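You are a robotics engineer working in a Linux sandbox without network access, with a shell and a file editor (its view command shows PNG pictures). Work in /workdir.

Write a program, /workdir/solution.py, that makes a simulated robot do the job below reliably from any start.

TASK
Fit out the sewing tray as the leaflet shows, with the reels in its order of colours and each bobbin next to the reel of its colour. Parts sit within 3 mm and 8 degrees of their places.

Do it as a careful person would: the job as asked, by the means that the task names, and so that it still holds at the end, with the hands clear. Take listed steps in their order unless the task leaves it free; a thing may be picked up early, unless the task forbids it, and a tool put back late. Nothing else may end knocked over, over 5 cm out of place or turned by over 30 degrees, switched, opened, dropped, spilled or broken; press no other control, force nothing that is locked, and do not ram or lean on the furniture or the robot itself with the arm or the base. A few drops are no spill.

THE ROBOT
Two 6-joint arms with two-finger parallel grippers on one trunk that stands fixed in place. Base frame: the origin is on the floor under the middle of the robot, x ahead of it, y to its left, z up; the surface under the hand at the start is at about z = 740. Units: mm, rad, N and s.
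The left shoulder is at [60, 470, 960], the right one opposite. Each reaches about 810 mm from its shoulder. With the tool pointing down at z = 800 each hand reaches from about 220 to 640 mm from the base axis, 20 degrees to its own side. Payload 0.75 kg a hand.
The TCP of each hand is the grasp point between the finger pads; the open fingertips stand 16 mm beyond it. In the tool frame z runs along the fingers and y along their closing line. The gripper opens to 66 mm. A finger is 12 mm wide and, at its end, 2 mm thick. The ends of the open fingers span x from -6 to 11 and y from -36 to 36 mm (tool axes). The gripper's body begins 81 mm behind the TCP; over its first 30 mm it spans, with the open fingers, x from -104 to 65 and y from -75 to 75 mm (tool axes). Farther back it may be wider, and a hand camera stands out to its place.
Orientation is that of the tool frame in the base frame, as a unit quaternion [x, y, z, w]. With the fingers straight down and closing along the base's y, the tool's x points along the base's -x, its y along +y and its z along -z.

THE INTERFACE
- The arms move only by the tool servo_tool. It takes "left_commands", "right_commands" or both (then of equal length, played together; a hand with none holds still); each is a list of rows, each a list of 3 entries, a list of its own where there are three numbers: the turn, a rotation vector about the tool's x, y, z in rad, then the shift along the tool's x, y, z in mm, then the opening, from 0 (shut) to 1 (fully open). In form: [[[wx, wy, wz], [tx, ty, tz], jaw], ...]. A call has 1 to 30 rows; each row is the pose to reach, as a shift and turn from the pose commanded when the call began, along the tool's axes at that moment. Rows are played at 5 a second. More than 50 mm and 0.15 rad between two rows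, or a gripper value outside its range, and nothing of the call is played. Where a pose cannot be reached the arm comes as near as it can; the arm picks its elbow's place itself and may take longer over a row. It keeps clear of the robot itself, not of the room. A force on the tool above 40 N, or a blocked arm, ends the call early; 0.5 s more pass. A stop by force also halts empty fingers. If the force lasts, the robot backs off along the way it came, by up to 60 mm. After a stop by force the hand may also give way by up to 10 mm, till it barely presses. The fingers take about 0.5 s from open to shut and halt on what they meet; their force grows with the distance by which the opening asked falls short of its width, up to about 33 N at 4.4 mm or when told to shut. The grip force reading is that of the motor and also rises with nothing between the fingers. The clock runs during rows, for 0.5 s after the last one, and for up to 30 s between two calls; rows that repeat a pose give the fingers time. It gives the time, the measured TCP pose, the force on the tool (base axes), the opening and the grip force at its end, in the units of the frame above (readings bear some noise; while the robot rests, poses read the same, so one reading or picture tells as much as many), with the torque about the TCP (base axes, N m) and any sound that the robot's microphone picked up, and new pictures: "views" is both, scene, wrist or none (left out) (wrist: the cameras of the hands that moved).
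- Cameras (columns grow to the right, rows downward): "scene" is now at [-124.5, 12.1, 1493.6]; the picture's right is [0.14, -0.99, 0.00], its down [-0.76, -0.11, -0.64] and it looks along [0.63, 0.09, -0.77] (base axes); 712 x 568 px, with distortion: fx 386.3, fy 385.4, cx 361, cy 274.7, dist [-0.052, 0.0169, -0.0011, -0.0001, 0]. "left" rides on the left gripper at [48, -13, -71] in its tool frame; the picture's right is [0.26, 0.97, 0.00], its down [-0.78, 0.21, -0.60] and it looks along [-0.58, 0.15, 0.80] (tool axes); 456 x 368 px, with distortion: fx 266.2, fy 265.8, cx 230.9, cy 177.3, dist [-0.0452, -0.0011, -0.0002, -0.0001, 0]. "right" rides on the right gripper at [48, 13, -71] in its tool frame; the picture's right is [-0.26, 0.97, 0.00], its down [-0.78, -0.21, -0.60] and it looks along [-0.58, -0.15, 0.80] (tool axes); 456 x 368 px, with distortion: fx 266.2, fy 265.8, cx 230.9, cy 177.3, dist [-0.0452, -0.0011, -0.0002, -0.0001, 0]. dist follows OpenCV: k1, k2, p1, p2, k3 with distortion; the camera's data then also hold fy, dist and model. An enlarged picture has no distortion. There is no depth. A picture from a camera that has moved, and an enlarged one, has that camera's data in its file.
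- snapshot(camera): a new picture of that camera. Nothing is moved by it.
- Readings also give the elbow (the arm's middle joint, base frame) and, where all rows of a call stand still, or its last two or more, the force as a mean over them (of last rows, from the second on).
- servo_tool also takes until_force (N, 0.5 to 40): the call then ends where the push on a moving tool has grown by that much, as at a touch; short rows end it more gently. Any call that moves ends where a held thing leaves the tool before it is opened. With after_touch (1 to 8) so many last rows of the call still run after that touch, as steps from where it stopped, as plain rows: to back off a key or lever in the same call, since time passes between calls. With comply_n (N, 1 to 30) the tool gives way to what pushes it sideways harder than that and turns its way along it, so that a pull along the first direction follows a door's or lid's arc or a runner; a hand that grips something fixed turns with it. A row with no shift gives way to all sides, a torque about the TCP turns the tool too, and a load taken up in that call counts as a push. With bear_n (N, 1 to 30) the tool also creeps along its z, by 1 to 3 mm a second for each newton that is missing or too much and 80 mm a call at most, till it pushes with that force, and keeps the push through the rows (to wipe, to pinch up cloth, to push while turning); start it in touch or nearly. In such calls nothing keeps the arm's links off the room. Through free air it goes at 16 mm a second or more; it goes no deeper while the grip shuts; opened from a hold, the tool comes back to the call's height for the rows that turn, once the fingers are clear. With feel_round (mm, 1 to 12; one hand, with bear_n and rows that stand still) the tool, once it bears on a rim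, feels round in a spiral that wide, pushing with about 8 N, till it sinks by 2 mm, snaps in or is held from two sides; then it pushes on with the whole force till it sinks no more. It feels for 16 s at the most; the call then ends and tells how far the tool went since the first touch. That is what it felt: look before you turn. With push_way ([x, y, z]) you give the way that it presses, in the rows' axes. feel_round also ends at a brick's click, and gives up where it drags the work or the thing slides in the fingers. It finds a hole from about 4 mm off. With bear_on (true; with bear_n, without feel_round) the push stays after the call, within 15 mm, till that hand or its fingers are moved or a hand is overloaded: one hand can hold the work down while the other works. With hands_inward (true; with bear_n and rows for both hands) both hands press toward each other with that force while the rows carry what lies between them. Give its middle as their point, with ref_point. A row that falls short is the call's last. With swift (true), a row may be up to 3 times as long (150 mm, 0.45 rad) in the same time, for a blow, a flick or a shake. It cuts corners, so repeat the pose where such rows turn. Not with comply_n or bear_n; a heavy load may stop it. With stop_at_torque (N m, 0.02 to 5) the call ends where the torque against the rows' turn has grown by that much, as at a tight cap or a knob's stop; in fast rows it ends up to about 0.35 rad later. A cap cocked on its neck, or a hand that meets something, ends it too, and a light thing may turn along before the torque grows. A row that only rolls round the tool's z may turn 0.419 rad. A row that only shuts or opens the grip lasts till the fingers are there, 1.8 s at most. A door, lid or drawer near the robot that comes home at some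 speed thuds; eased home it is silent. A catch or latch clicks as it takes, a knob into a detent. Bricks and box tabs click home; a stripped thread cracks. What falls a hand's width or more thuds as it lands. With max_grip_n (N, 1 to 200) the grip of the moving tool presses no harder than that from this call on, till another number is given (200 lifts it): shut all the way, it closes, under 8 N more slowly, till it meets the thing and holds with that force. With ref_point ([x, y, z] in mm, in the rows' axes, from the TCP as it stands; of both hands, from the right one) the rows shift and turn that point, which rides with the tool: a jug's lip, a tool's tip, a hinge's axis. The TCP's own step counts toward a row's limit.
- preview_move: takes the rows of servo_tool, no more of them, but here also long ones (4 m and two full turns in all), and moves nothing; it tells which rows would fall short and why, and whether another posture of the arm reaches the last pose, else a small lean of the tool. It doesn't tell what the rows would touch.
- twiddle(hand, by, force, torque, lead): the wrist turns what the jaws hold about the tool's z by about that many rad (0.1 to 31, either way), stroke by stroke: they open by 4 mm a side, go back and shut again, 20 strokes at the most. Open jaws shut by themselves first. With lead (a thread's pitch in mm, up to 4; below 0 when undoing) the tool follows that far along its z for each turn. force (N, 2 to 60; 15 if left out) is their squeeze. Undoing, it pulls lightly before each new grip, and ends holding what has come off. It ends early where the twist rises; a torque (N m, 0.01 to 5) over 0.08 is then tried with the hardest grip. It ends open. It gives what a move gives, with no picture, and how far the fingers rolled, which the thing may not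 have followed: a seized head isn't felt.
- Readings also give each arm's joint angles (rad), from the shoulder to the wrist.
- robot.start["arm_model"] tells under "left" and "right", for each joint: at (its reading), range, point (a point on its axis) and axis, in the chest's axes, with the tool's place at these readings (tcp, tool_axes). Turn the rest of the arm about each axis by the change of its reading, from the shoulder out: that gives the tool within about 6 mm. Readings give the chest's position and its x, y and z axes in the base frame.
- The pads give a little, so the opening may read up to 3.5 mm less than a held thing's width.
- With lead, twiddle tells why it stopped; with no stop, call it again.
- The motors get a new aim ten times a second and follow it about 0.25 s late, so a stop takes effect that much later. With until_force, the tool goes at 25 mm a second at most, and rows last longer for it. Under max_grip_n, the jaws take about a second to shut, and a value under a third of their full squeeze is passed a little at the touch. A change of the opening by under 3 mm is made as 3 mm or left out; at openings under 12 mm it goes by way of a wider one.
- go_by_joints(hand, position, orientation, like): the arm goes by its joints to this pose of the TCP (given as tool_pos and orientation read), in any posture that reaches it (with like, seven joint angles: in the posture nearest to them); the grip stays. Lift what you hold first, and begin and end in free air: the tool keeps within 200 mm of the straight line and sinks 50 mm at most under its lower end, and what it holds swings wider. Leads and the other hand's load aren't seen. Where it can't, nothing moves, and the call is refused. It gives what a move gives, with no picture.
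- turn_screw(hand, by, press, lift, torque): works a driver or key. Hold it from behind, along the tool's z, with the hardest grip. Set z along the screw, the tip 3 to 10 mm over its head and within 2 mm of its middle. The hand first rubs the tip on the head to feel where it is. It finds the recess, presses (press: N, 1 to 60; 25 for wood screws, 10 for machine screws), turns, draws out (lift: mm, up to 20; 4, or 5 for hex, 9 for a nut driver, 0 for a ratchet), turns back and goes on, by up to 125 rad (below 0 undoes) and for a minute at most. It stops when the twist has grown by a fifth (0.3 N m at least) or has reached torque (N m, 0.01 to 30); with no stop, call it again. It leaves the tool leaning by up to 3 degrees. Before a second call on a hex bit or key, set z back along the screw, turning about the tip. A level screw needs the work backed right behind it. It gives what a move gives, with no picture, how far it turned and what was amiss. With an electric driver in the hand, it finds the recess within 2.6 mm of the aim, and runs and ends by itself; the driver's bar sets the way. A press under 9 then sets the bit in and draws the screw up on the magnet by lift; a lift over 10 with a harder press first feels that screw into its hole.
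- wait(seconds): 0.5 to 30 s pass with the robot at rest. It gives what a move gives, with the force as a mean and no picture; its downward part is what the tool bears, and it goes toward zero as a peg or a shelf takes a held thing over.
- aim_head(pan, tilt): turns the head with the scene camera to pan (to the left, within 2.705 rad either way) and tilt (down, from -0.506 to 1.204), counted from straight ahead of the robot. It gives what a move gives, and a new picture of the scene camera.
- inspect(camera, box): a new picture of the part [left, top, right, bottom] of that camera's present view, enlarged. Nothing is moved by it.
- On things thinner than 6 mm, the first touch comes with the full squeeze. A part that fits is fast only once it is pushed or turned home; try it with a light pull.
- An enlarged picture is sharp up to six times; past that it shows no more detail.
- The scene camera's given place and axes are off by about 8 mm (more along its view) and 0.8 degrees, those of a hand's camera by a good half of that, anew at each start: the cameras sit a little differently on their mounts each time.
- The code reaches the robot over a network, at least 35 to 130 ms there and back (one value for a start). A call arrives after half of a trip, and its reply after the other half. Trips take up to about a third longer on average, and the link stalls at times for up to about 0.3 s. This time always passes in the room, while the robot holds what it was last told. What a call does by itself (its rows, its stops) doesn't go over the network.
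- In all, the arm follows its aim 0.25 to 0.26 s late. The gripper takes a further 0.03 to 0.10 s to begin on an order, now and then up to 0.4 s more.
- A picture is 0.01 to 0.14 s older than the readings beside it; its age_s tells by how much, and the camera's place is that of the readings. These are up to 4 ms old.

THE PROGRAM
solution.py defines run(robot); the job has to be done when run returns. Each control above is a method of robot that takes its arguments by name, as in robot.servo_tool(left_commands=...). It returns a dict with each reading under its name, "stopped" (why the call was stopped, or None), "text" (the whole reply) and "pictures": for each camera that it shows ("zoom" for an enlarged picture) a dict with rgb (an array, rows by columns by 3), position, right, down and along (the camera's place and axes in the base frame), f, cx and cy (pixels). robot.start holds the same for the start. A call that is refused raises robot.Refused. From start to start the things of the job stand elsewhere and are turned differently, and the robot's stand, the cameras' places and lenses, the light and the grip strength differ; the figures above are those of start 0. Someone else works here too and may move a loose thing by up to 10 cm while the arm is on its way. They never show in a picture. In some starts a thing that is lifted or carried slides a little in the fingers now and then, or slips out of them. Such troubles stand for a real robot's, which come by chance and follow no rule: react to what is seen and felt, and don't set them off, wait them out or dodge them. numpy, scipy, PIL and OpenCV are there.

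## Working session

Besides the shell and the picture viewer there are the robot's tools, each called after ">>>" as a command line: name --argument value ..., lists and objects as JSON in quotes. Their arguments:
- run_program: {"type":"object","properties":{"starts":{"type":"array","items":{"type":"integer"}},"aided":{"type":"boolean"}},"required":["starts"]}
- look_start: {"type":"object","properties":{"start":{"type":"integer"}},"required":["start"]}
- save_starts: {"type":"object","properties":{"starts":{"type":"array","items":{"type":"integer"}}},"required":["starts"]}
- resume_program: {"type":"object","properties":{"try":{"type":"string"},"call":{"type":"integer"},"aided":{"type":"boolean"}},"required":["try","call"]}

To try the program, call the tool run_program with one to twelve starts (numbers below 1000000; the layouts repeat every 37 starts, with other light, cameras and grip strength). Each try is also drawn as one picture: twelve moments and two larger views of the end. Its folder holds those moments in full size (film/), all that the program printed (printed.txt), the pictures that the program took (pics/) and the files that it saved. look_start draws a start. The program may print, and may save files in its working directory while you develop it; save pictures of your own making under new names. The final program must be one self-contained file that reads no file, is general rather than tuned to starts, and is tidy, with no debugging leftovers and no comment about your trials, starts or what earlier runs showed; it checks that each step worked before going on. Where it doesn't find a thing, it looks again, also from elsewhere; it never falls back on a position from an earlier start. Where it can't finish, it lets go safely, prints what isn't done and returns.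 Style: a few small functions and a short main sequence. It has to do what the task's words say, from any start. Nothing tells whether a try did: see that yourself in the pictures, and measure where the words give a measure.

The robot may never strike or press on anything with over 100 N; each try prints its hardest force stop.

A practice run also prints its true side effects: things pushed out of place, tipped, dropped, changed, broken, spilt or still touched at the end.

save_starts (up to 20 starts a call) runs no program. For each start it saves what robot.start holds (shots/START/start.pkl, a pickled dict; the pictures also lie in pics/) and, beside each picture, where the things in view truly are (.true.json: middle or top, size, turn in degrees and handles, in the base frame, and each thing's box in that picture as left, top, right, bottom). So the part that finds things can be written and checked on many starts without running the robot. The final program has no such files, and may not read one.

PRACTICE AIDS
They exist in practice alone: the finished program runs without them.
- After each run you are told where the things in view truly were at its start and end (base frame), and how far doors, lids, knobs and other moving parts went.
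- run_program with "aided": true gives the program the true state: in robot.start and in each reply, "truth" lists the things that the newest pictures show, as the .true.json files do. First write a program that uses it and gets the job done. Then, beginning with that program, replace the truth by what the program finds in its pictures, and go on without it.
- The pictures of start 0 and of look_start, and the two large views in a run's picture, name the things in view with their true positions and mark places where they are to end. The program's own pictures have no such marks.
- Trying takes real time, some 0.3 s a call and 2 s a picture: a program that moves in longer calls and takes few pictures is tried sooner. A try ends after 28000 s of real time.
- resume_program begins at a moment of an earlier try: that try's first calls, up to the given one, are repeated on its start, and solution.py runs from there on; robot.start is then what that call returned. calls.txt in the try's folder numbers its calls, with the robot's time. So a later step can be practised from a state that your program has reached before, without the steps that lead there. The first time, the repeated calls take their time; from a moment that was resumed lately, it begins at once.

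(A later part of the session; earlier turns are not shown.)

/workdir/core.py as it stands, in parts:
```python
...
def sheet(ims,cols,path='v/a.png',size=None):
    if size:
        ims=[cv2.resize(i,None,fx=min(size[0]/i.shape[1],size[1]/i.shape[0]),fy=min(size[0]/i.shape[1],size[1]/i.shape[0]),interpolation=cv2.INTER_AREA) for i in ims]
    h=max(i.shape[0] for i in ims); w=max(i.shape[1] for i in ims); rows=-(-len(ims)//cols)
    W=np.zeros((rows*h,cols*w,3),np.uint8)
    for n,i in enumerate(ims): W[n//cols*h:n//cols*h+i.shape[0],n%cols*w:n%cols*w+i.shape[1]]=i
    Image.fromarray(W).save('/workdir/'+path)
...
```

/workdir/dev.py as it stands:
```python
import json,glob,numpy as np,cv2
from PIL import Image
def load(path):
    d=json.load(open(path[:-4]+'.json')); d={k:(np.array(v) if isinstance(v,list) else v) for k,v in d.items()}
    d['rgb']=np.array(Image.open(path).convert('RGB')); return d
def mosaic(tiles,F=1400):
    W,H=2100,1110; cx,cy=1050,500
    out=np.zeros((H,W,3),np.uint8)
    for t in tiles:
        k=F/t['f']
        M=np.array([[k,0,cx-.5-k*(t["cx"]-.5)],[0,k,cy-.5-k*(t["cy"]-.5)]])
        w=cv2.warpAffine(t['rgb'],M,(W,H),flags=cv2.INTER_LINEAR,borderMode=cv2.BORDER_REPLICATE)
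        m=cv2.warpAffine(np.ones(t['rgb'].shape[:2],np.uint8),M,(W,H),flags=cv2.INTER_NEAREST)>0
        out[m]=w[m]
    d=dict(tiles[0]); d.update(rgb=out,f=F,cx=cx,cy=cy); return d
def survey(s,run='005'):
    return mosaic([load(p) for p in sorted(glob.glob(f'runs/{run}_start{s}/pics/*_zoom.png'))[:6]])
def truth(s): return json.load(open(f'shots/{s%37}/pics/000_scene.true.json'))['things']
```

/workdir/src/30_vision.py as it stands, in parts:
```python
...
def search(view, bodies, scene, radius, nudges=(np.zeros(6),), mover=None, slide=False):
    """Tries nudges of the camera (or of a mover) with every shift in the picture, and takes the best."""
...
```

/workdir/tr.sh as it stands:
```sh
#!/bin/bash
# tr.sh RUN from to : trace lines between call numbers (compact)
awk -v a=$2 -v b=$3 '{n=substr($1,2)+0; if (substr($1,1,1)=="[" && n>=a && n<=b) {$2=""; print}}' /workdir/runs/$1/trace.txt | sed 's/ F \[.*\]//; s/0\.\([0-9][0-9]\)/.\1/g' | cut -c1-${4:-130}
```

View /workdir/v/a.png

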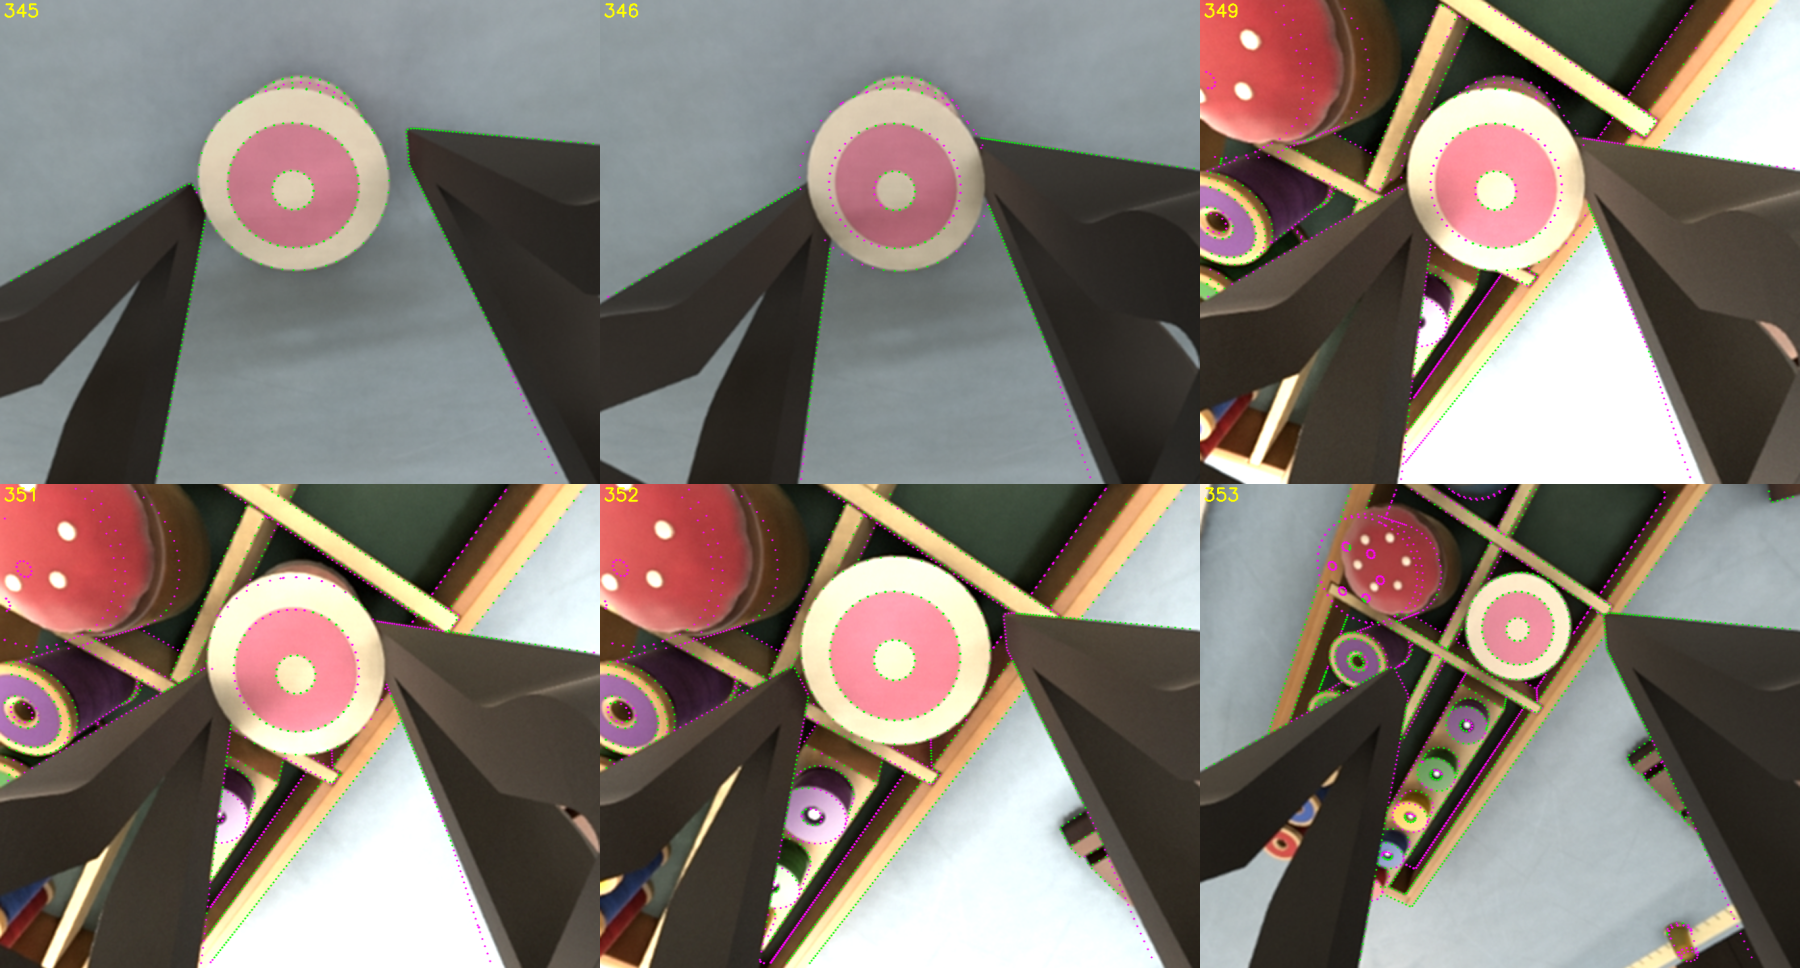

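```bash
cd /workdir && cat runs/017_start*/trace.txt | grep LAND | sed -E 's/.*LAND ([a-z ]+) h .* w ([0-9.]+)/\1 \2/' | python3 -c "
import sys,collections,numpy as np
d=collections.defaultdict(list)
for l in sys.stdin:
    p=l.split(); d[p[-2]].append(float(p[-1]))
for k,v in d.items(): print(k,len(v),np.percentile(v,[0,10,50,90,100]))
"; ./tr.sh 017_start6 735 800 150
```

```text
divider 209 [3.7 3.8 3.9 4.  4.2]
reel 253 [25.2 25.3 25.4 25.6 25.8]
rail 28 [25.2 25.2 25.2 25.5 25.5]
bobbin 183 [18.6 18.7 18.9 19.1 19.4]
pincushion 619 [43.8 43.9 44.3 44.5 44.6]
canister 41 [44.2 44.2 44.5 44.8 44.8]
ribbon 331 [40.6 40.6 40.7 41.  41.3]
block 36 [52.3  52.3  52.4  52.45 52.5 ]
thimble 93 [15.6 15.8 15.9 16.  16.1]
case 34 [14.3  14.3  14.6  14.67 14.7 ]
[737  look 270 r corr 0.2 -0.7 0.2 | 4 -3 -2 trat:.68 racr:.95 lond:.91 shod:.95 shod:.94 grer:.65 purr:.85 rair:.46 yelb:.52 greb:.48 purb:.61 pinp:.
[737  held .80 -0.0 0.1 0.1 | -1 -0 -2
[737  LAND block h 76.4 err -3.8 2.3 76.0 | 5 17 5 w 52.5
[738  reach 1 miss 2.4 -1.6 1.2 -2.5 | 1 -1 -2 run-in 0 w 52.5
[739  look 271 r corr 0.3 -0.1 0.4 | 0 -1 1 trat:.57 racr:1.00 lond:.93 shod:.97 shod:.79 purr:.63 rair:.56 purb:.42 pinp:.32 canc:.75 ribr:.97 neec:.
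[739  held .72 0.0 0.1 0.0 | -1 0 -3
[739  LAND block h 35.3 err -1.2 -1.2 35.3 | -1 0 2 w 52.5
[742  reach 3 miss 0.4 -0.1 -0.3 -0.3 | -2 -2 -1 run-in 6 w 52.5
[744  look 272 r corr -0.2 0.3 -0.1 | 1 -0 0 trat:.53 racr:.99 lond:.83 shod:.94 shod:.85 rair:.75 purb:.64 pinp:.29 canc:.63 ribr:.81 neec:.92
[744  held .73 0.1 0.1 -0.0 | -0 1 -2
[744  LAND block h 18.5 err 0.1 -0.5 18.4 | -3 -2 1 w 52.5
[746  look 273 r corr 0.1 -0.1 -0.0 | 0 -0 -0 trat:.74 lond:.85 shod:.92 pinp:.44 canc:.56 ribr:.76
[746  held .64 0.1 0.0 -0.0 | 1 2 -2
[746  LAND block h 0.9 err -0.2 -0.2 0.9 | 1 1 2 w 52.5
[748  look 274 r corr -0.1 0.1 0.2 | 1 -0 1 trat:.70 lond:.85 shod:.91 pinp:.43 canc:.58 ribr:.72 blob:.77
[750  look 275 r corr 0.2 -0.1 0.1 | 3 -2 -1 trat:.65 racr:1.00 lond:.69 shod:.91 shod:.66 grer:.63 purr:.86 rair:.40 yelb:.70 greb:.59 purb:.73 pinp:
[750  RELEASED block -0.4 -0.3 0.0 | -0 -0 4 True
[750  PLAN thimble right tilt -40 cost 2.3 grip [-0. -0. 13.58] from [ 743.23 -258.15 740. ]
[754  look 276 r corr -0.3 -0.4 -0.3 | 0 -0 0 thit:.79
[755  reach 1 miss 0.9 0.2 -0.7 -1.2 | 3 -1 -1 run-in 0 w 30.6
[756  look 277 r corr 0.3 -0.0 -0.1 | 0 -0 -0 thit:.70
[757  reach 1 miss 1.0 -0.8 0.5 -0.3 | 1 1 1 run-in 0 w 30.6
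[758  look 278 r corr 0.2 0.0 -0.2 | -0 0 -0 thit:.54
[760  look 279 r corr 0.0 0.1 -0.0 | 0 0 0 thit:.55
[762  held .63 0.1 0.4 0.1 | 0 1 0
[764  look 280 r corr -0.1 0.2 0.4 | 3 -1 -1 trat:.64 racr:.99 lond:.56 shod:.82 shod:.68 rair:.83 pinp:.34 canc:.78 ribr:.83 blob:.65
[764  held .29 0.1 0.2 0.0 | 0 1 0
[764  LAND thimble h 36.0 err -1.0 -2.2 35.9 | -7 6 2 w 15.9
[765  reach 1 miss 1.9 0.1 -1.7 1.4 | -1 -7 -5 run-in 0 w 15.9
[766  look 281 r corr 0.1 0.0 -0.2 | 0 -0 -1 trat:.64 racr:.92 lond:.55 shod:.67 shod:.76 pinp:.32 canc:.73 ribr:.81 blob:.81
[766  held .38 0.1 0.2 0.1 | 0 1 0
[766  LAND thimble h 27.7 err -1.2 -1.2 27.6 | -7 4 4 w 15.9
[767  reach 1 miss 0.3 0.2 -0.0 -0.4 | -2 2 1 run-in 0 w 15.9
[769  look 282 r corr -0.0 0.1 0.3 | -0 0 -0 trat:.56 racr:.93 lond:.58 shod:.80 pinp:.38 canc:.68 ribr:.75 blob:.85
[769  held .55 0.0 -0.0 0.0 | 0 -0 -0
[769  LAND thimble h 8.0 err 0.0 0.7 7.9 | 7 -12 -1 w 15.9
[771  look 283 r corr -0.3 -0.2 -0.0 | -0 1 -0 trat:.64 racr:.83 lond:.53 shod:.74 pinp:.36 canc:.64 ribr:.75 blob:.86
[771  held .53 0.0 0.0 0.0 | 0 -1 0
[771  LAND thimble h 4.2 err 1.0 0.1 4.0 | 8 -19 -3 w 15.9
[773  look 284 r corr -0.3 -0.6 -0.2 | -0 1 -0 trat:.62 racr:.88 lond:.54 shod:.75 pinp:.36 canc:.66 ribr:.77 blob:.69
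[773  held .54 0.0 0.0 0.0 | 0 -2 0
[773  LAND thimble h 4.2 err 1.6 -0.4 4.2 | -1 -9 -1 w 15.9
[775  look 285 r corr -0.4 -0.5 -0.1 | -0 0 0 trat:.59 racr:.82 lond:.63 shod:.76 pinp:.31 canc:.64 ribr:.76 blob:.69
[775  held .46 -0.0 0.1 -0.0 | 0 -2 0
[775  LAND thimble h 4.6 err 1.8 -1.0 4.5 | -5 -10 2 w 15.9
[777  look 286 r corr 0.1 -0.1 0.0 | -0 -0 1 trat:.63 racr:.91 lond:.61 shod:.54 shod:.72 pinp:.33 canc:.72 ribr:.79 blob:.71
[777  held .44 -0.1 -0.0 -0.0 | 0 1 0
[777  LAND thimble h 16.2 err 2.2 -1.0 16.1 | -2 -11 3 w 15.9
[779  reach 2 miss 0.2 -0.2 -0.1 -0.0 | -1 -1 -3 run-in 0 w 15.9
[781  look 287 r corr -0.3 -0.1 -0.1 | 0 -0 1 trat:.65 racr:.90 lond:.62 shod:.74 pinp:.35 canc:.66 ribr:.77 blob:.87
[781  held .43 -0.3 0.1 -0.1 | 0 -2 0
[781  LAND thimble h 5.8 err 0.3 -0.1 5.8 | -2 3 -1 w 15.9
[783  look 288 r corr -0.0 -0.2 0.1 | 0 0 -0 trat:.62 racr:.82 lond:.60 shod:.77 pinp:.37 canc:.65 ribr:.76 blob:.80
[783  held .54 0.1 -0.0 0.1 | 0 2 0
[783  LAND thimble h 4.0 err 1.1 -0.1 3.9 | 2 -4 1 w 15.9
[785  look 289 r corr -0.2 -0.1 -0.1 | -1 0 0 trat:.64 racr:.89 lond:.55 shod:.78 pinp:.33 canc:.65 ribr:.77 blob:.81
[785  held .52 0.2 0.0 0.1 | 0 -2 0
[785  LAND thimble h 4.0 err 1.3 -0.4 4.0 | 2 -4 -3 w 15.9
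[787  look 290 r corr -0.1 -0.1 -0.1 | -0 -0 0 trat:.63 racr:.93 lond:.52 shod:.74 pinp:.33 canc:.66 ribr:.76 blob:.74
[787  held .53 0.1 0.0 0.0 | 0 -2 0
[787  LAND thimble h 4.2 err 1.4 -0.6 4.1 | 1 -9 1 w 15.9
[789  look 291 r corr 0.1 0.0 0.0 | -1 -0 0 trat:.61 racr:.94 lond:.60 shod:.57 shod:.72 pinp:.36 canc:.75 ribr:.81 blob:.78
[789  held .45 -0.0 -0.0 0.0 | 0 0 0
[789  LAND thimble h 18.2 err 2.1 -0.5 18.1 | 3 -7 -1 w 15.9
[790  reach 1 miss 0.4 -0.3 0.2 0.0 | 2 -1 1 run-in 0 w 15.9
[792  look 292 r corr 0.2 0.2 0.1 | -0 -0 0 trat:.66 racr:.97 lond:.62 shod:.80 pinp:.35 canc:.66 ribr:.75 blob:.85
[792  held .50 0.0 0.1 0.0 | 0 -1 0
[792  LAND thimble h 5.1 err -0.3 0.7 5.0 | 5 9 -4 w 15.9
[794  look 293 r corr -0.1 -0.2 0.0 | -0 0 0 trat:.63 racr:.87 lond:.56 shod:.77 pinp:.39 canc:.67 ribr:.78 blob:.86
[794  held .46 0.1 -0.0 0.1 | 0 4 0
[794  LAND thimble h 3.8 err 0.9 0.1 3.7 | 9 1 -5 w 15.9
[796  look 294 r corr -0.1 -0.5 -0.2 | 0 0 -0 trat:.61 racr:.80 lond:.53 shod:.75 pinp:.36 canc:.67 ribr:.76 blob:.74
[796  held .54 0.1 0.0 0.1 | -0 -1 -0
[796  LAND thimble h 4.1 err 1.5 -0.3 4.0 | 0 -7 1 w 15.9
[798  look 295 r corr -0.4 -0.4 -0.3 | -0 0 0 trat:.60 racr:.78 lond:.61 shod:.76 pinp:.33 canc:.70 ribr:.76 blob:.69
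[798  held .52 0.1 0.0 0.0 | -0 -1 -0
[798  LAND thimble h 4.4 err 1.8 -0.9 4.3 | -3 -15 -0 w 15.9
[800  look 296 r corr 0.1 -0.4 -0.2 | -1 -1 0 trat:.59 racr:.90 lond:.60 shod:.57 shod:.69 pinp:.35 canc:.74 ribr:.80 blob:.68
[800  held .44 -0.1 -0.1 0.0 | -0 3 -0
[800  LAND thimble h 16.9 err 2.8 -0.9 16.7 | -6 -22 -4 w 15.9
```

```bash
cd /workdir && export OMP_NUM_THREADS=1 && python3 lk.py 017_start6 278 279 r284 284; for s in 0 2 4 5 6 7 8; do grep -E "PLAN (thimble|needle)|LAND (thimble|needle)|RELEASED (thimble|needle)" runs/017_start$s/trace.txt | sed 's/ F \[.*\]//' | grep -B1 -E "RELEASED|PLAN" | cut -c1-120 | grep -v '^--' | tail -7; echo; done
```

```text
[1296 2227s] PLAN thimble right tilt -10 cost 1.2 grip [-0.    0.   12.48] from [ 390.86 -129.56  740.  ] 
[1318 2262s]     LAND thimble h 1.1 err -6.3 2.2 -1.7 | 80 293 0 w 15.6
[1322 2266s]     RELEASED thimble 0.0 -0.2 -0.0 | -0 -0 -3 True
[1487 2572s] PLAN needle case right tilt -10 cost 0.6 grip [ 0.   -0.   50.48] from [ 510.09 -115.59  740.  ] 
[1509 2603s]     LAND needle case h -2.1 err 0.1 -0.2 -2.1 | -1 6 -2 w 14.6
[1513 2608s]     RELEASED needle case 0.3 -0.2 -0.0 | 0 0 1 True

[1123 2130s] PLAN thimble right tilt -10 cost 1.3 grip [-0.    0.   12.48] from [420.48   3.93 740.  ] 
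[1146 2165s]     LAND thimble h 0.1 err 0.1 0.1 -0.3 | -29 45 5 w 16.1
[1150 2170s]     RELEASED thimble 0.0 -0.0 -0.0 | 0 -0 -0 True
[1150 2170s] PLAN needle case right tilt -10 cost 0.6 grip [ 0.    0.   50.48] from [ 649.96 -328.65  740.  ] 
[1171 2201s]     LAND needle case h -1.5 err 0.7 1.9 -1.5 | 3 -3 8 w 14.6
[1175 2206s]     RELEASED needle case -0.2 -0.1 -0.0 | 0 -0 1 True

[1316 2345s] PLAN thimble right tilt -40 cost 2.1 grip [ 0.    0.   13.58] from [438.97 117.57 740.  ] 
[1345 2408s]     LAND thimble h 3.4 err 2.4 -1.2 3.3 | -1 -14 2 w 15.8
[1349 2414s]     RELEASED thimble 0.3 0.7 -0.0 | 0 -0 1 True
[1349 2415s] PLAN needle case right tilt -10 cost 0.6 grip [ 0.   -0.   50.48] from [ 383.46 -143.15  740.  ] 
[1373 2458s]     LAND needle case h -1.4 err 0.1 0.5 -1.5 | -0 -4 -1 w 14.5
[1377 2464s]     RELEASED needle case -0.0 -0.5 -0.0 | 0 -0 2 True

[743 1342s] PLAN thimble right tilt -10 cost 1.2 grip [-0.   -0.   12.48] from [ 374.93 -189.63  740.  ] 
[769 1391s]     LAND thimble h 1.2 err -1.0 -1.0 1.2 | -1 3 3 w 16.0
[773 1396s]     RELEASED thimble 0.0 0.3 0.0 | 0 -0 3 True
[773 1396s] PLAN needle case right tilt -10 cost 0.6 grip [ 0.    0.   50.48] from [ 488.43 -286.56  740.  ] 
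[797 1442s]     LAND needle case h -1.8 err 0.1 -0.9 -1.8 | 3 -2 3 w 14.6
[801 1450s]     RELEASED needle case 0.0 0.1 -0.0 | -0 0 0 True

[924 1693s]     RELEASED thimble 1.0 2.0 0.0 | -0 -0 0 False
[924 1693s] PLAN thimble right tilt -10 cost 1.2 grip [ 0.    0.   12.48] from [ 318.02 -209.03  740.  ] 
[947 1729s]     LAND thimble h 0.5 err -1.2 -0.7 0.5 | -2 -1 -3 w 16.0
[951 1736s]     RELEASED thimble -0.1 0.1 0.0 | 0 -0 0 True
[951 1736s] PLAN needle case right tilt -10 cost 0.6 grip [-0.    0.   50.48] from [ 534.9  -266.75  740.  ] 
[976 1785s]     LAND needle case h -0.8 err -0.9 1.4 -0.8 | 4 9 7 w 14.7
[980 1791s]     RELEASED needle case 0.0 0.1 0.0 | -0 0 0 True

[1375 2502s] PLAN thimble right tilt -10 cost 1.3 grip [-0.    0.   12.48] from [ 433.97 -176.33  740.  ] 
[1388 2520s] PLAN thimble right tilt -10 cost 1.2 grip [-0.    0.   12.48] from [ 433.97 -176.33  740.  ] 
[1409 2549s]     LAND thimble h -0.0 err -0.4 -0.7 -0.2 | -43 -14 -1 w 16.0
[1413 2553s]     RELEASED thimble -0.0 0.2 -0.0 | 0 0 -2 True
[1413 2553s] PLAN needle case right tilt -10 cost 0.6 grip [-0.   -0.   50.48] from [ 498.45 -387.11  740.  ] 
[1436 2592s]     LAND needle case h -2.0 err 1.7 1.7 -2.1 | 2 -6 -1 w 14.4
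[1440 2598s]     RELEASED needle case 0.1 0.0 -0.0 | 0 -0 5 True

[1567 2843s] PLAN thimble right tilt -10 cost 1.2 grip [-0.   -0.   12.48] from [261.46 -62.63 740.  ] 
[1591 2882s]     LAND thimble h 1.0 err -0.5 -0.5 1.0 | 1 1 -4 w 15.7
[1595 2887s]     RELEASED thimble 0.0 0.0 -0.0 | -0 0 3 True
[1595 2887s] PLAN needle case right tilt -10 cost 0.6 grip [ 0.    0.   50.48] from [ 627.92 -350.37  740.  ] 
[1616 2916s]     LAND needle case h -1.0 err 1.0 1.3 -1.0 | 3 -3 -1 w 14.6
[1620 2921s]     RELEASED needle case -0.2 -0.0 -0.0 | 0 -0 -0 True
```

View /workdir/v/a.png

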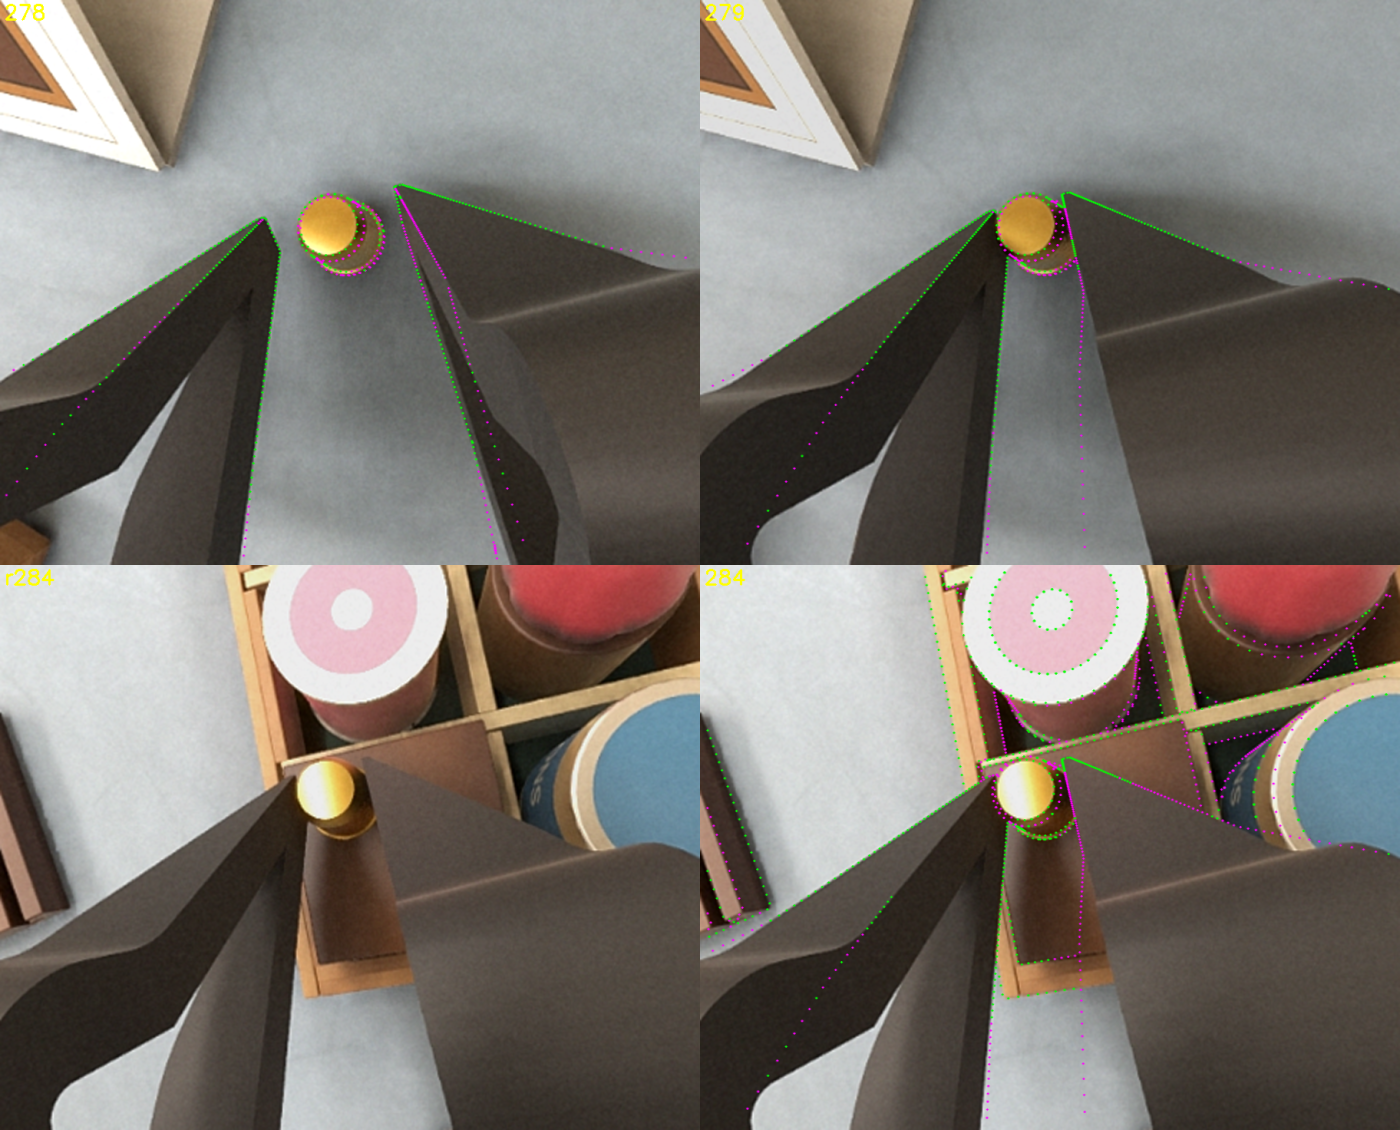

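```bash
cd /workdir && cat > st.py <<'E'
"""st.py 'glob' [name]: per carry: grip, landing heights"""
import sys,glob,re
pat=sys.argv[2] if len(sys.argv)>2 else ''
for f in sorted(glob.glob(f'/workdir/runs/{sys.argv[1]}/trace.txt')):
    cur=None; out=[]
    for l in open(f):
        m=re.search(r'\[(\d+) .*PLAN (.*) (left|right) tilt (\S+) cost (\S+) grip \[\s*(\S+)',l)
        if m: cur=[f"{m[1]} {m[2]} {m[3][0]} t{m[4]} o{float(m[6]):.0f}{' VIA' if 'VIA' in l else ''}:"]; out.append(cur); continue
        if cur is None: continue
        m=re.search(r'LAND .* h (\S+)',l)
        if m: cur.append('%.0f'%float(m[1]))
        m=re.search(r'RELEASED [a-z ]+ (\S+) (\S+) .*(True|False)',l)
        if m: cur.append(f'R({m[1]},{m[2]}){"" if m[3]=="True" else "!"}')
        m=re.search(r'TROUBLE (.*)',l)
        if m: cur.append('<'+m[1][:28]+'>')
    print(f.split('/')[-2])
    for c in out:
        if re.search(pat,c[0]): print('  ',(c[0]+' '+' '.join(c[2:] if len(c)>2 else c[1:]))[:150])
E
python3 st.py '01[47]_start*' 'divider'
```

```text
014_start1
   30 long divider r t-20 o0: 38 18 1 R(0.0,0.0)
   54 short divider r t-10 o19: 39 18 0 R(-0.0,0.0)
   79 short divider r t-10 o19: 39 22 22 22 20 24 25 24 <it is not where it should be> R(-0.0,0.0)
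   495 short divider r t0 o-32: <it is not where it should be>
   507 short divider r t0 o-32: <it is not where it should be>
   519 short divider r t0 o-32: <it is not where it should be>
   531 short divider r t0 o-32: <it is not where it should be>
   543 short divider r t0 o-32: <no grip reaches it> <no grip reaches it> <no grip reaches it> <no grip reaches it> <no grip reaches it>
014_start3
   29 long divider r t35 o70: 39 17 5 1 R(-0.0,0.0)
   58 short divider r t-20 o19: 35 23 17 2 1 R(0.0,0.0)
   90 short divider r t-10 o19: 38 19 1 R(0.0,0.0)
017_start0
   30 long divider l t-10 o-0: 37 21 18 0 R(-0.0,-0.0)
   59 short divider l t-10 o-19: 37 20 7 43 19 6 10 34 19 18 44 16 19 44 15 17 44 <it does not go in> 83 38 19 21 46 20 19 28 18 20 44 30 42 30 43 <it do
   232 short divider l t-10 o19: 35 22 18 18 40 19 14 30 18 15 37 18 13 29 18 13 31 <it does not go in> 76 38 18 13 32 20 14 31 19 14 33 18 13 32 18 13 3
   372 short divider l t-20 o19: 41 18 0 R(-0.0,-0.0)
017_start11
   28 long divider r t-10 o0 VIA: 16 3 1 R(0.7,-0.3)!
   51 long divider r t-20 o-25: <it is not where it should be>
   62 long divider r t-20 o-25: 36 19 1 R(-0.0,0.0)
   88 short divider r t-25 o-32: 39 14 1 R(0.0,0.0) <no grip reaches it> <no grip reaches it> <no grip reaches it> <no grip reaches it>
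017_start2
   29 long divider r t-20 o-0: 36 16 -0 R(0.0,0.0)
   55 short divider r t-10 o-19: 38 17 0 R(0.0,0.0)
   84 short divider r t-10 o-19: 37 19 0 R(0.0,0.0)
017_start4
   29 long divider r t-30 o50: 37 18 2 2 -0 R(0.0,-0.0)
   59 short divider l t-35 o-19: 38 17 0 R(-0.0,0.0)
   89 short divider r t-20 o19: 37 19 1 R(0.0,-0.0)
017_start5
   29 long divider l t-25 o-25: 36 22 18 13 33 19 5 4 3 R(0.0,0.0)
   68 short divider r t-20 o19: 35 19 2 0 R(0.0,-0.0)
   100 short divider r t-10 o19: 37 17 0 R(0.0,0.0)
017_start6
   29 long divider r t-25 o50: 35 22 25 21 34 18 2 1 R(0.0,0.0)
   69 short divider r t-25 o19: 39 18 1 R(0.0,0.0)
   98 short divider r t-10 o-19: 35 22 18 0 R(0.0,0.0)
017_start7
   29 long divider l t-20 o-25: 37 17 1 R(0.0,0.0)
   55 short divider l t-35 o-19: 38 17 6 1 R(0.0,0.0)
   86 short divider r t-20 o19: 38 20 1 R(0.0,-0.0)
017_start8
   29 long divider r t-10 o0: 38 23 24 23 36 19 12 38 16 3 2 2 R(-0.0,0.0)
   79 short divider r t-10 o-19: 36 17 1 R(0.0,0.0)
   104 short divider r t-10 o-19: 38 18 0 R(0.0,0.0)
```

```bash
cd /workdir && python3 st.py '017_start*' 'reel|rail|bobbin|block|canister|needle' | cut -c1-110 | awk '{ if ($0 ~ /^0/ || NF>9 || $0 ~ /</) print; else n++ } END {print n, "clean"}'
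```

```text
017_start0
   400 red reel l t-10 o0: 47 29 0 R(-0.0,0.0)
   425 blue reel l t-10 o0: 50 28 0 R(0.0,-0.0)
   450 yellow reel l t0 o-0: 47 30 0 R(0.0,0.0)
   479 green reel l t-10 o0: 50 29 0 R(0.0,-0.0)
   507 purple reel l t-10 o0: 47 33 28 0 R(-0.0,-0.0)
   566 red bobbin l t-10 o-0: 22 9 4 -0 R(0.0,0.0)
   593 blue bobbin l t-10 o-0: 24 4 -1 R(-0.0,-0.0)
   622 yellow bobbin l t-10 o0: 25 3 -1 R(0.0,-0.0)
   646 green bobbin l t-10 o-0: 22 3 -1 R(-0.0,-0.0)
   672 purple bobbin l t-10 o-0: 23 4 -1 R(-0.0,-0.0)
   1487 needle case r t-10 o0: 35 11 -2 R(0.3,-0.2)
017_start11
   147 red reel l t-10 o0 VIA: 12 4 -1 R(0.2,0.5)!
   170 red reel r t-0 o0: 49 29 0 R(-0.0,0.0)
   197 blue reel l t-20 o0 VIA: 13 3 -1 R(0.2,1.6)!
   224 blue reel r t-0 o-0: 47 32 29 1 R(-0.0,0.0)
   254 yellow reel l t-20 o0 VIA: 13 3 1 R(-0.0,0.8)!
   280 yellow reel r t-10 o-0: 49 30 1 R(-0.0,0.0)
   308 green reel l t-40 o-0: 48 32 28 3 0 R(-0.0,0.0)
   343 purple reel l t-35 o0: 47 32 26 1 R(0.0,-0.0) <no grip reaches it> <no grip reaches it> <no grip reache
   400 red bobbin r t-30 o0: 22 2 -1 R(-0.0,0.0)
   425 blue bobbin l t-20 o-0 VIA: 12 2 -0 R(0.1,0.7)!
   450 blue bobbin r t-20 o-0: 24 4 -3 R(-0.0,0.0)
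   479 yellow bobbin l t-10 o-0 VIA: 11 0 -1 R(0.0,0.6)!
   503 yellow bobbin r t-20 o0: 23 0 0 R(0.0,0.0)
   529 green bobbin l t55 o0: 21 3 0 <it is not where it should be> R(-0.0,0.0) <no grip reaches it> <no grip 
   671 purple bobbin l t-40 o-0: 26 4 -0 R(0.0,-0.0)
   1017 block r t-10 o-0 VIA: 11 2 -0 R(-0.7,0.3)!
   1161 needle case r t-35 o0: 34 19 24 15 -1 R(0.1,0.2)
017_start2
   111 red reel l t-30 o-0: 50 32 33 30 1 R(-0.0,-0.0)
   144 blue reel r t45 o-0: 49 34 32 30 18 37 33 28 4 -1 R(0.0,0.0)
   191 yellow reel l t-20 o0 VIA: 15 4 2 2 2 R(0.8,1.1)!
   220 yellow reel r t-25 o-0: 46 30 0 R(0.0,-0.0)
   248 green reel l t-10 o0 VIA: 14 4 2 2 2 R(-0.7,0.5)!
   279 green reel r t-20 o-0: 50 26 18 47 34 39 40 52 34 34 37 44 34 39 35 51 34 34 34 43 <it does not go in> 
   396 purple reel l t-10 o0 VIA: 14 3 2 2 2 R(1.2,0.5)!
   427 purple reel r t-20 o-0: 51 32 27 0 R(-0.0,0.0)
   481 red bobbin l t-20 o-0: 22 4 -0 R(0.0,-0.0)
   509 blue bobbin l t-25 o-0: 23 3 -0 R(0.0,-0.0)
   536 yellow bobbin l t-35 o-0: 24 3 0 R(-0.0,-0.0)
   561 green bobbin r t-35 o0: 25 5 0 R(0.0,-0.0)
   591 purple bobbin l t-10 o0 VIA: <it is not where it should be>
   607 purple bobbin l t-10 o-0 VIA: 13 2 1 R(-0.5,1.4)!
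   631 purple bobbin r t-10 o0: 23 3 -2 R(0.0,0.0)
   1150 needle case r t-10 o0: 36 14 -2 R(-0.2,-0.1)
017_start4
   120 red reel l t-20 o-0: 48 29 1 R(0.0,-0.0)
   149 blue reel l t20 o0: 49 30 0 R(0.0,-0.0)
   177 yellow reel l t35 o0: 49 28 -0 R(0.0,-0.0)
   203 green reel l t30 o-0: 47 31 0 R(0.0,-0.0)
   229 purple reel l t35 o0: 46 28 1 R(-0.0,-0.0)
   281 red bobbin l t-10 o0: 23 4 -1 R(-0.0,-0.0)
   305 blue bobbin l t-10 o0: 21 4 -1 R(0.0,0.0)
   332 yellow bobbin l t-10 o-0: 23 4 -1 R(-0.0,-0.0)
   359 green bobbin l t-20 o0: 23 3 -1 R(0.0,-0.0)
   388 purple bobbin l t-20 o-0: 23 4 -1 R(0.0,0.0)
   1349 needle case r t-10 o0: 33 13 -1 R(-0.0,-0.5)
017_start5
   129 red reel l t-10 o-0: 48 29 1 R(-0.0,-0.0)
   156 blue reel l t-20 o0: 50 30 0 R(-0.0,-0.0)
   184 yellow reel l t-25 o-0: 52 30 0 R(0.0,0.0)
   213 green reel l t-30 o0: <it is not where it should be>
   229 green reel l t-35 o0: 47 29 0 R(-0.0,0.0)
   255 purple reel l t40 o-0: 46 29 0 R(-0.0,0.0)
   307 red bobbin l t-10 o-0: 21 4 0 R(0.0,0.0)
   332 blue bobbin l t-10 o-0: 22 3 0 R(0.0,0.0)
   358 yellow bobbin l t-20 o0: 21 4 2 2 2 R(0.0,-0.0)
   388 green bobbin l t-20 o0: 23 3 -1 R(-0.0,0.0)
   415 purple bobbin l t-30 o0: 22 9 4 3 -0 R(0.0,-0.0)
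   773 needle case r t-10 o0: 33 13 -2 R(0.0,0.1)
017_start6
   126 red reel l t-35 o0: 48 33 33 29 1 R(0.0,-0.0) <no grip reaches it> <no grip reaches it> <no grip reache
   189 yellow reel l t45 o-0: 49 27 2 0 R(0.0,-0.0)
   216 green reel l t-10 o0 VIA: 15 3 2 2 2 R(0.8,-0.5)!
   243 green reel r t-40 o0: 50 28 1 R(0.0,-0.0)
   271 purple reel l t-10 o0 VIA: 16 3 2 R(0.5,-0.5)!
   296 purple reel r t-30 o0: 49 29 1 R(-0.0,0.0)
   354 red bobbin l t-20 o0: 22 2 -1 R(0.0,-0.0)
   381 blue bobbin l t-25 o-0: 22 -0 3 2 -1 R(0.0,0.0)
   416 yellow bobbin l t-30 o-0: 23 3 -0 R(-0.0,-0.0)
   446 green bobbin r t-25 o-0: 23 4 -0 R(0.0,-0.0)
   476 purple bobbin l t45 o-0: 22 3 -1 R(0.0,0.0)
   951 needle case r t-10 o-0: 34 15 -1 R(0.0,0.1)
017_start7
   117 red reel l t-20 o0: 48 29 1 R(0.0,0.0)
   148 blue reel l t-20 o-0: 49 29 0 R(0.0,-0.0)
   171 yellow reel l t-30 o-0: 50 27 0 R(0.0,-0.0)
   194 green reel l t25 o-0: 49 26 1 R(-0.0,-0.0)
   218 purple reel l t35 o-0: 51 29 0 R(0.0,0.0)
   271 red bobbin l t-10 o-0: 24 2 1 R(-0.0,-0.0)
   295 blue bobbin l t-10 o0: 24 9 9 5 -0 R(-0.0,-0.0)
   323 yellow bobbin l t-10 o0: 24 4 -0 R(-0.0,-0.0)
   349 green bobbin l t-10 o0: 25 9 2 2 1 R(0.0,-0.0)
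   381 purple bobbin l t-20 o-0: 24 5 -0 R(-0.0,0.0)
   1168 canister r t-25 o0: 37 3 3 0 R(-1.3,-0.5)
   1413 needle case r t-10 o-0: 32 14 -2 R(0.1,0.0)
017_start8
   130 red reel l t-25 o-0: 47 33 28 1 R(0.0,-0.0)
   163 blue reel l t35 o-0: 49 27 0 R(0.0,-0.0)
   190 yellow reel l t45 o-0: 47 27 1 R(0.0,0.0)
   219 green reel l t-30 o0 VIA: 14 5 1 R(-0.4,0.1)!
   243 green reel r t-20 o0: <it is not where it should be>
   260 green reel r t-20 o0: 46 30 6 1 R(0.0,0.0)
   288 purple reel l t-10 o-0 VIA: 13 5 1 R(0.6,-0.0)!
   313 purple reel r t-20 o-0: 48 28 0 R(-0.0,-0.0)
   368 red bobbin l t-20 o0: 22 2 -0 R(0.0,-0.0)
   400 blue bobbin l t-25 o0: 23 3 -0 R(-0.0,-0.0)
   425 yellow bobbin l t-30 o0: 24 4 0 R(0.0,0.0)
   453 green bobbin r t-20 o0: 25 5 -1 R(-0.0,0.0)
   484 purple bobbin r t-30 o-0: 24 3 -1 R(-0.0,0.0)
   1595 needle case r t-10 o0: 34 15 -1 R(-0.2,-0.0)
24 clean
```

```bash
cd /workdir && export OMP_NUM_THREADS=1 && cat t24.py; ls runs/017_start6/before*.pkl runs/017_start11/before*.pkl | tr '\n' ' '; python3 - <<'E'
from core import *
ims=[]
for s in (6,11):
    import glob
    f=sorted(glob.glob(f'runs/017_start{s}/survey*.jpg'))[1 if s==6 else 2]
    im=cv2.imread(f)[...,::-1]; ims.append(im[150:1100,300:1900])
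sheet(ims,2,size=(900,600))
E
```

```text
from core import *
import sys,core
class R: pass
def mk(s):
    r=R(); r.start=pickle.load(open(f'shots/{s}/start.pkl','rb')); return [Hand(r,h) for h in SIDE]
def table(s):
    W=pickle.load(open('v/tables.pkl','rb'))
    if s<12: return W[s]
    T=W[0]; tr=truth(s); tp=lambda t,z=0: upright(*t['centre'][:2],740+z,np.radians(t['yaw']))
    T.tray.pose=tp(tr[0]); T.rack.pose=tp(tr[3]); T.parts[8].pose=tp(tr[4]); T.leaflet.pose=upright(max(tr[0]['centre'][0]+150,700),0)@pose(turn=(0,.51,0))
    for p,t in zip(T.parts[3:8],[t for t in tr if 'reel' in t['name']]): p.pose=tp(t)
    for p,t in zip(T.parts[9:14],[t for t in tr if 'wound' in t['name']]): p.pose=tp(t)
    for i,p in enumerate(T.parts[14:]): p.pose=upright(300+90*(i%3),-450-90*(i//3))
    return T
for s in map(int,sys.argv[1:]):
    H=mk(s); T=table(s); o=[]; t0=time.time()
    for p in T.parts:
        for k in range(3):
            try: L=plan(H,T,p)
            except Trouble as e: o.append(p.name+' FAIL'); break
            tilt=np.degrees(np.arcsin(-L.grip[2,0]))
            if tilt>42 or tilt<-37 or L.cost>5 or L.spot is not None: o.append(f'{p.name[:3]}{p.name.split()[-1][0]}:{L.hand.side[0]}{tilt:+.0f}/{L.cost:.1f}'+('' if L.spot is None else '@'))
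            if L.spot is None: break
            p.ride(None); p.pose=L.spot
        p.ride(None); p.pose=p.goal(); p.ride(p.base)
    print(s,' '.join(o),flush=True)
runs/017_start11/before019.pkl runs/017_start11/before040.pkl runs/017_start11/before041.pkl runs/017_start11/before042.pkl runs/017_start11/before043.pkl runs/017_start11/before128.pkl runs/017_start11/before129.pkl runs/017_start11/before130.pkl runs/017_start11/before131.pkl runs/017_start11/before192.pkl runs/017_start11/before193.pkl runs/017_start11/before194.pkl runs/017_start11/before195.pkl runs/017_start11/before196.pkl runs/017_start11/before197.pkl runs/017_start11/before198.pkl runs/017_start11/before199.pkl runs/017_start11/before200.pkl runs/017_start11/before201.pkl runs/017_start11/before202.pkl runs/017_start11/before203.pkl runs/017_start11/before204.pkl runs/017_start11/before205.pkl runs/017_start11/before206.pkl runs/017_start11/before207.pkl runs/017_start11/before283.pkl runs/017_start11/before284.pkl runs/017_start11/before285.pkl runs/017_start11/before286.pkl runs/017_start11/before287.pkl runs/017_start11/before361.pkl runs/017_start11/before384.pkl runs/017_start11/before386.pkl runs/017_start11/before399.pkl runs/017_start6/before056.pkl runs/017_start6/before057.pkl runs/017_start6/before058.pkl runs/017_start6/before059.pkl runs/017_start6/before307.pkl runs/017_start6/before335.pkl runs/017_start6/before362.pkl 
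```

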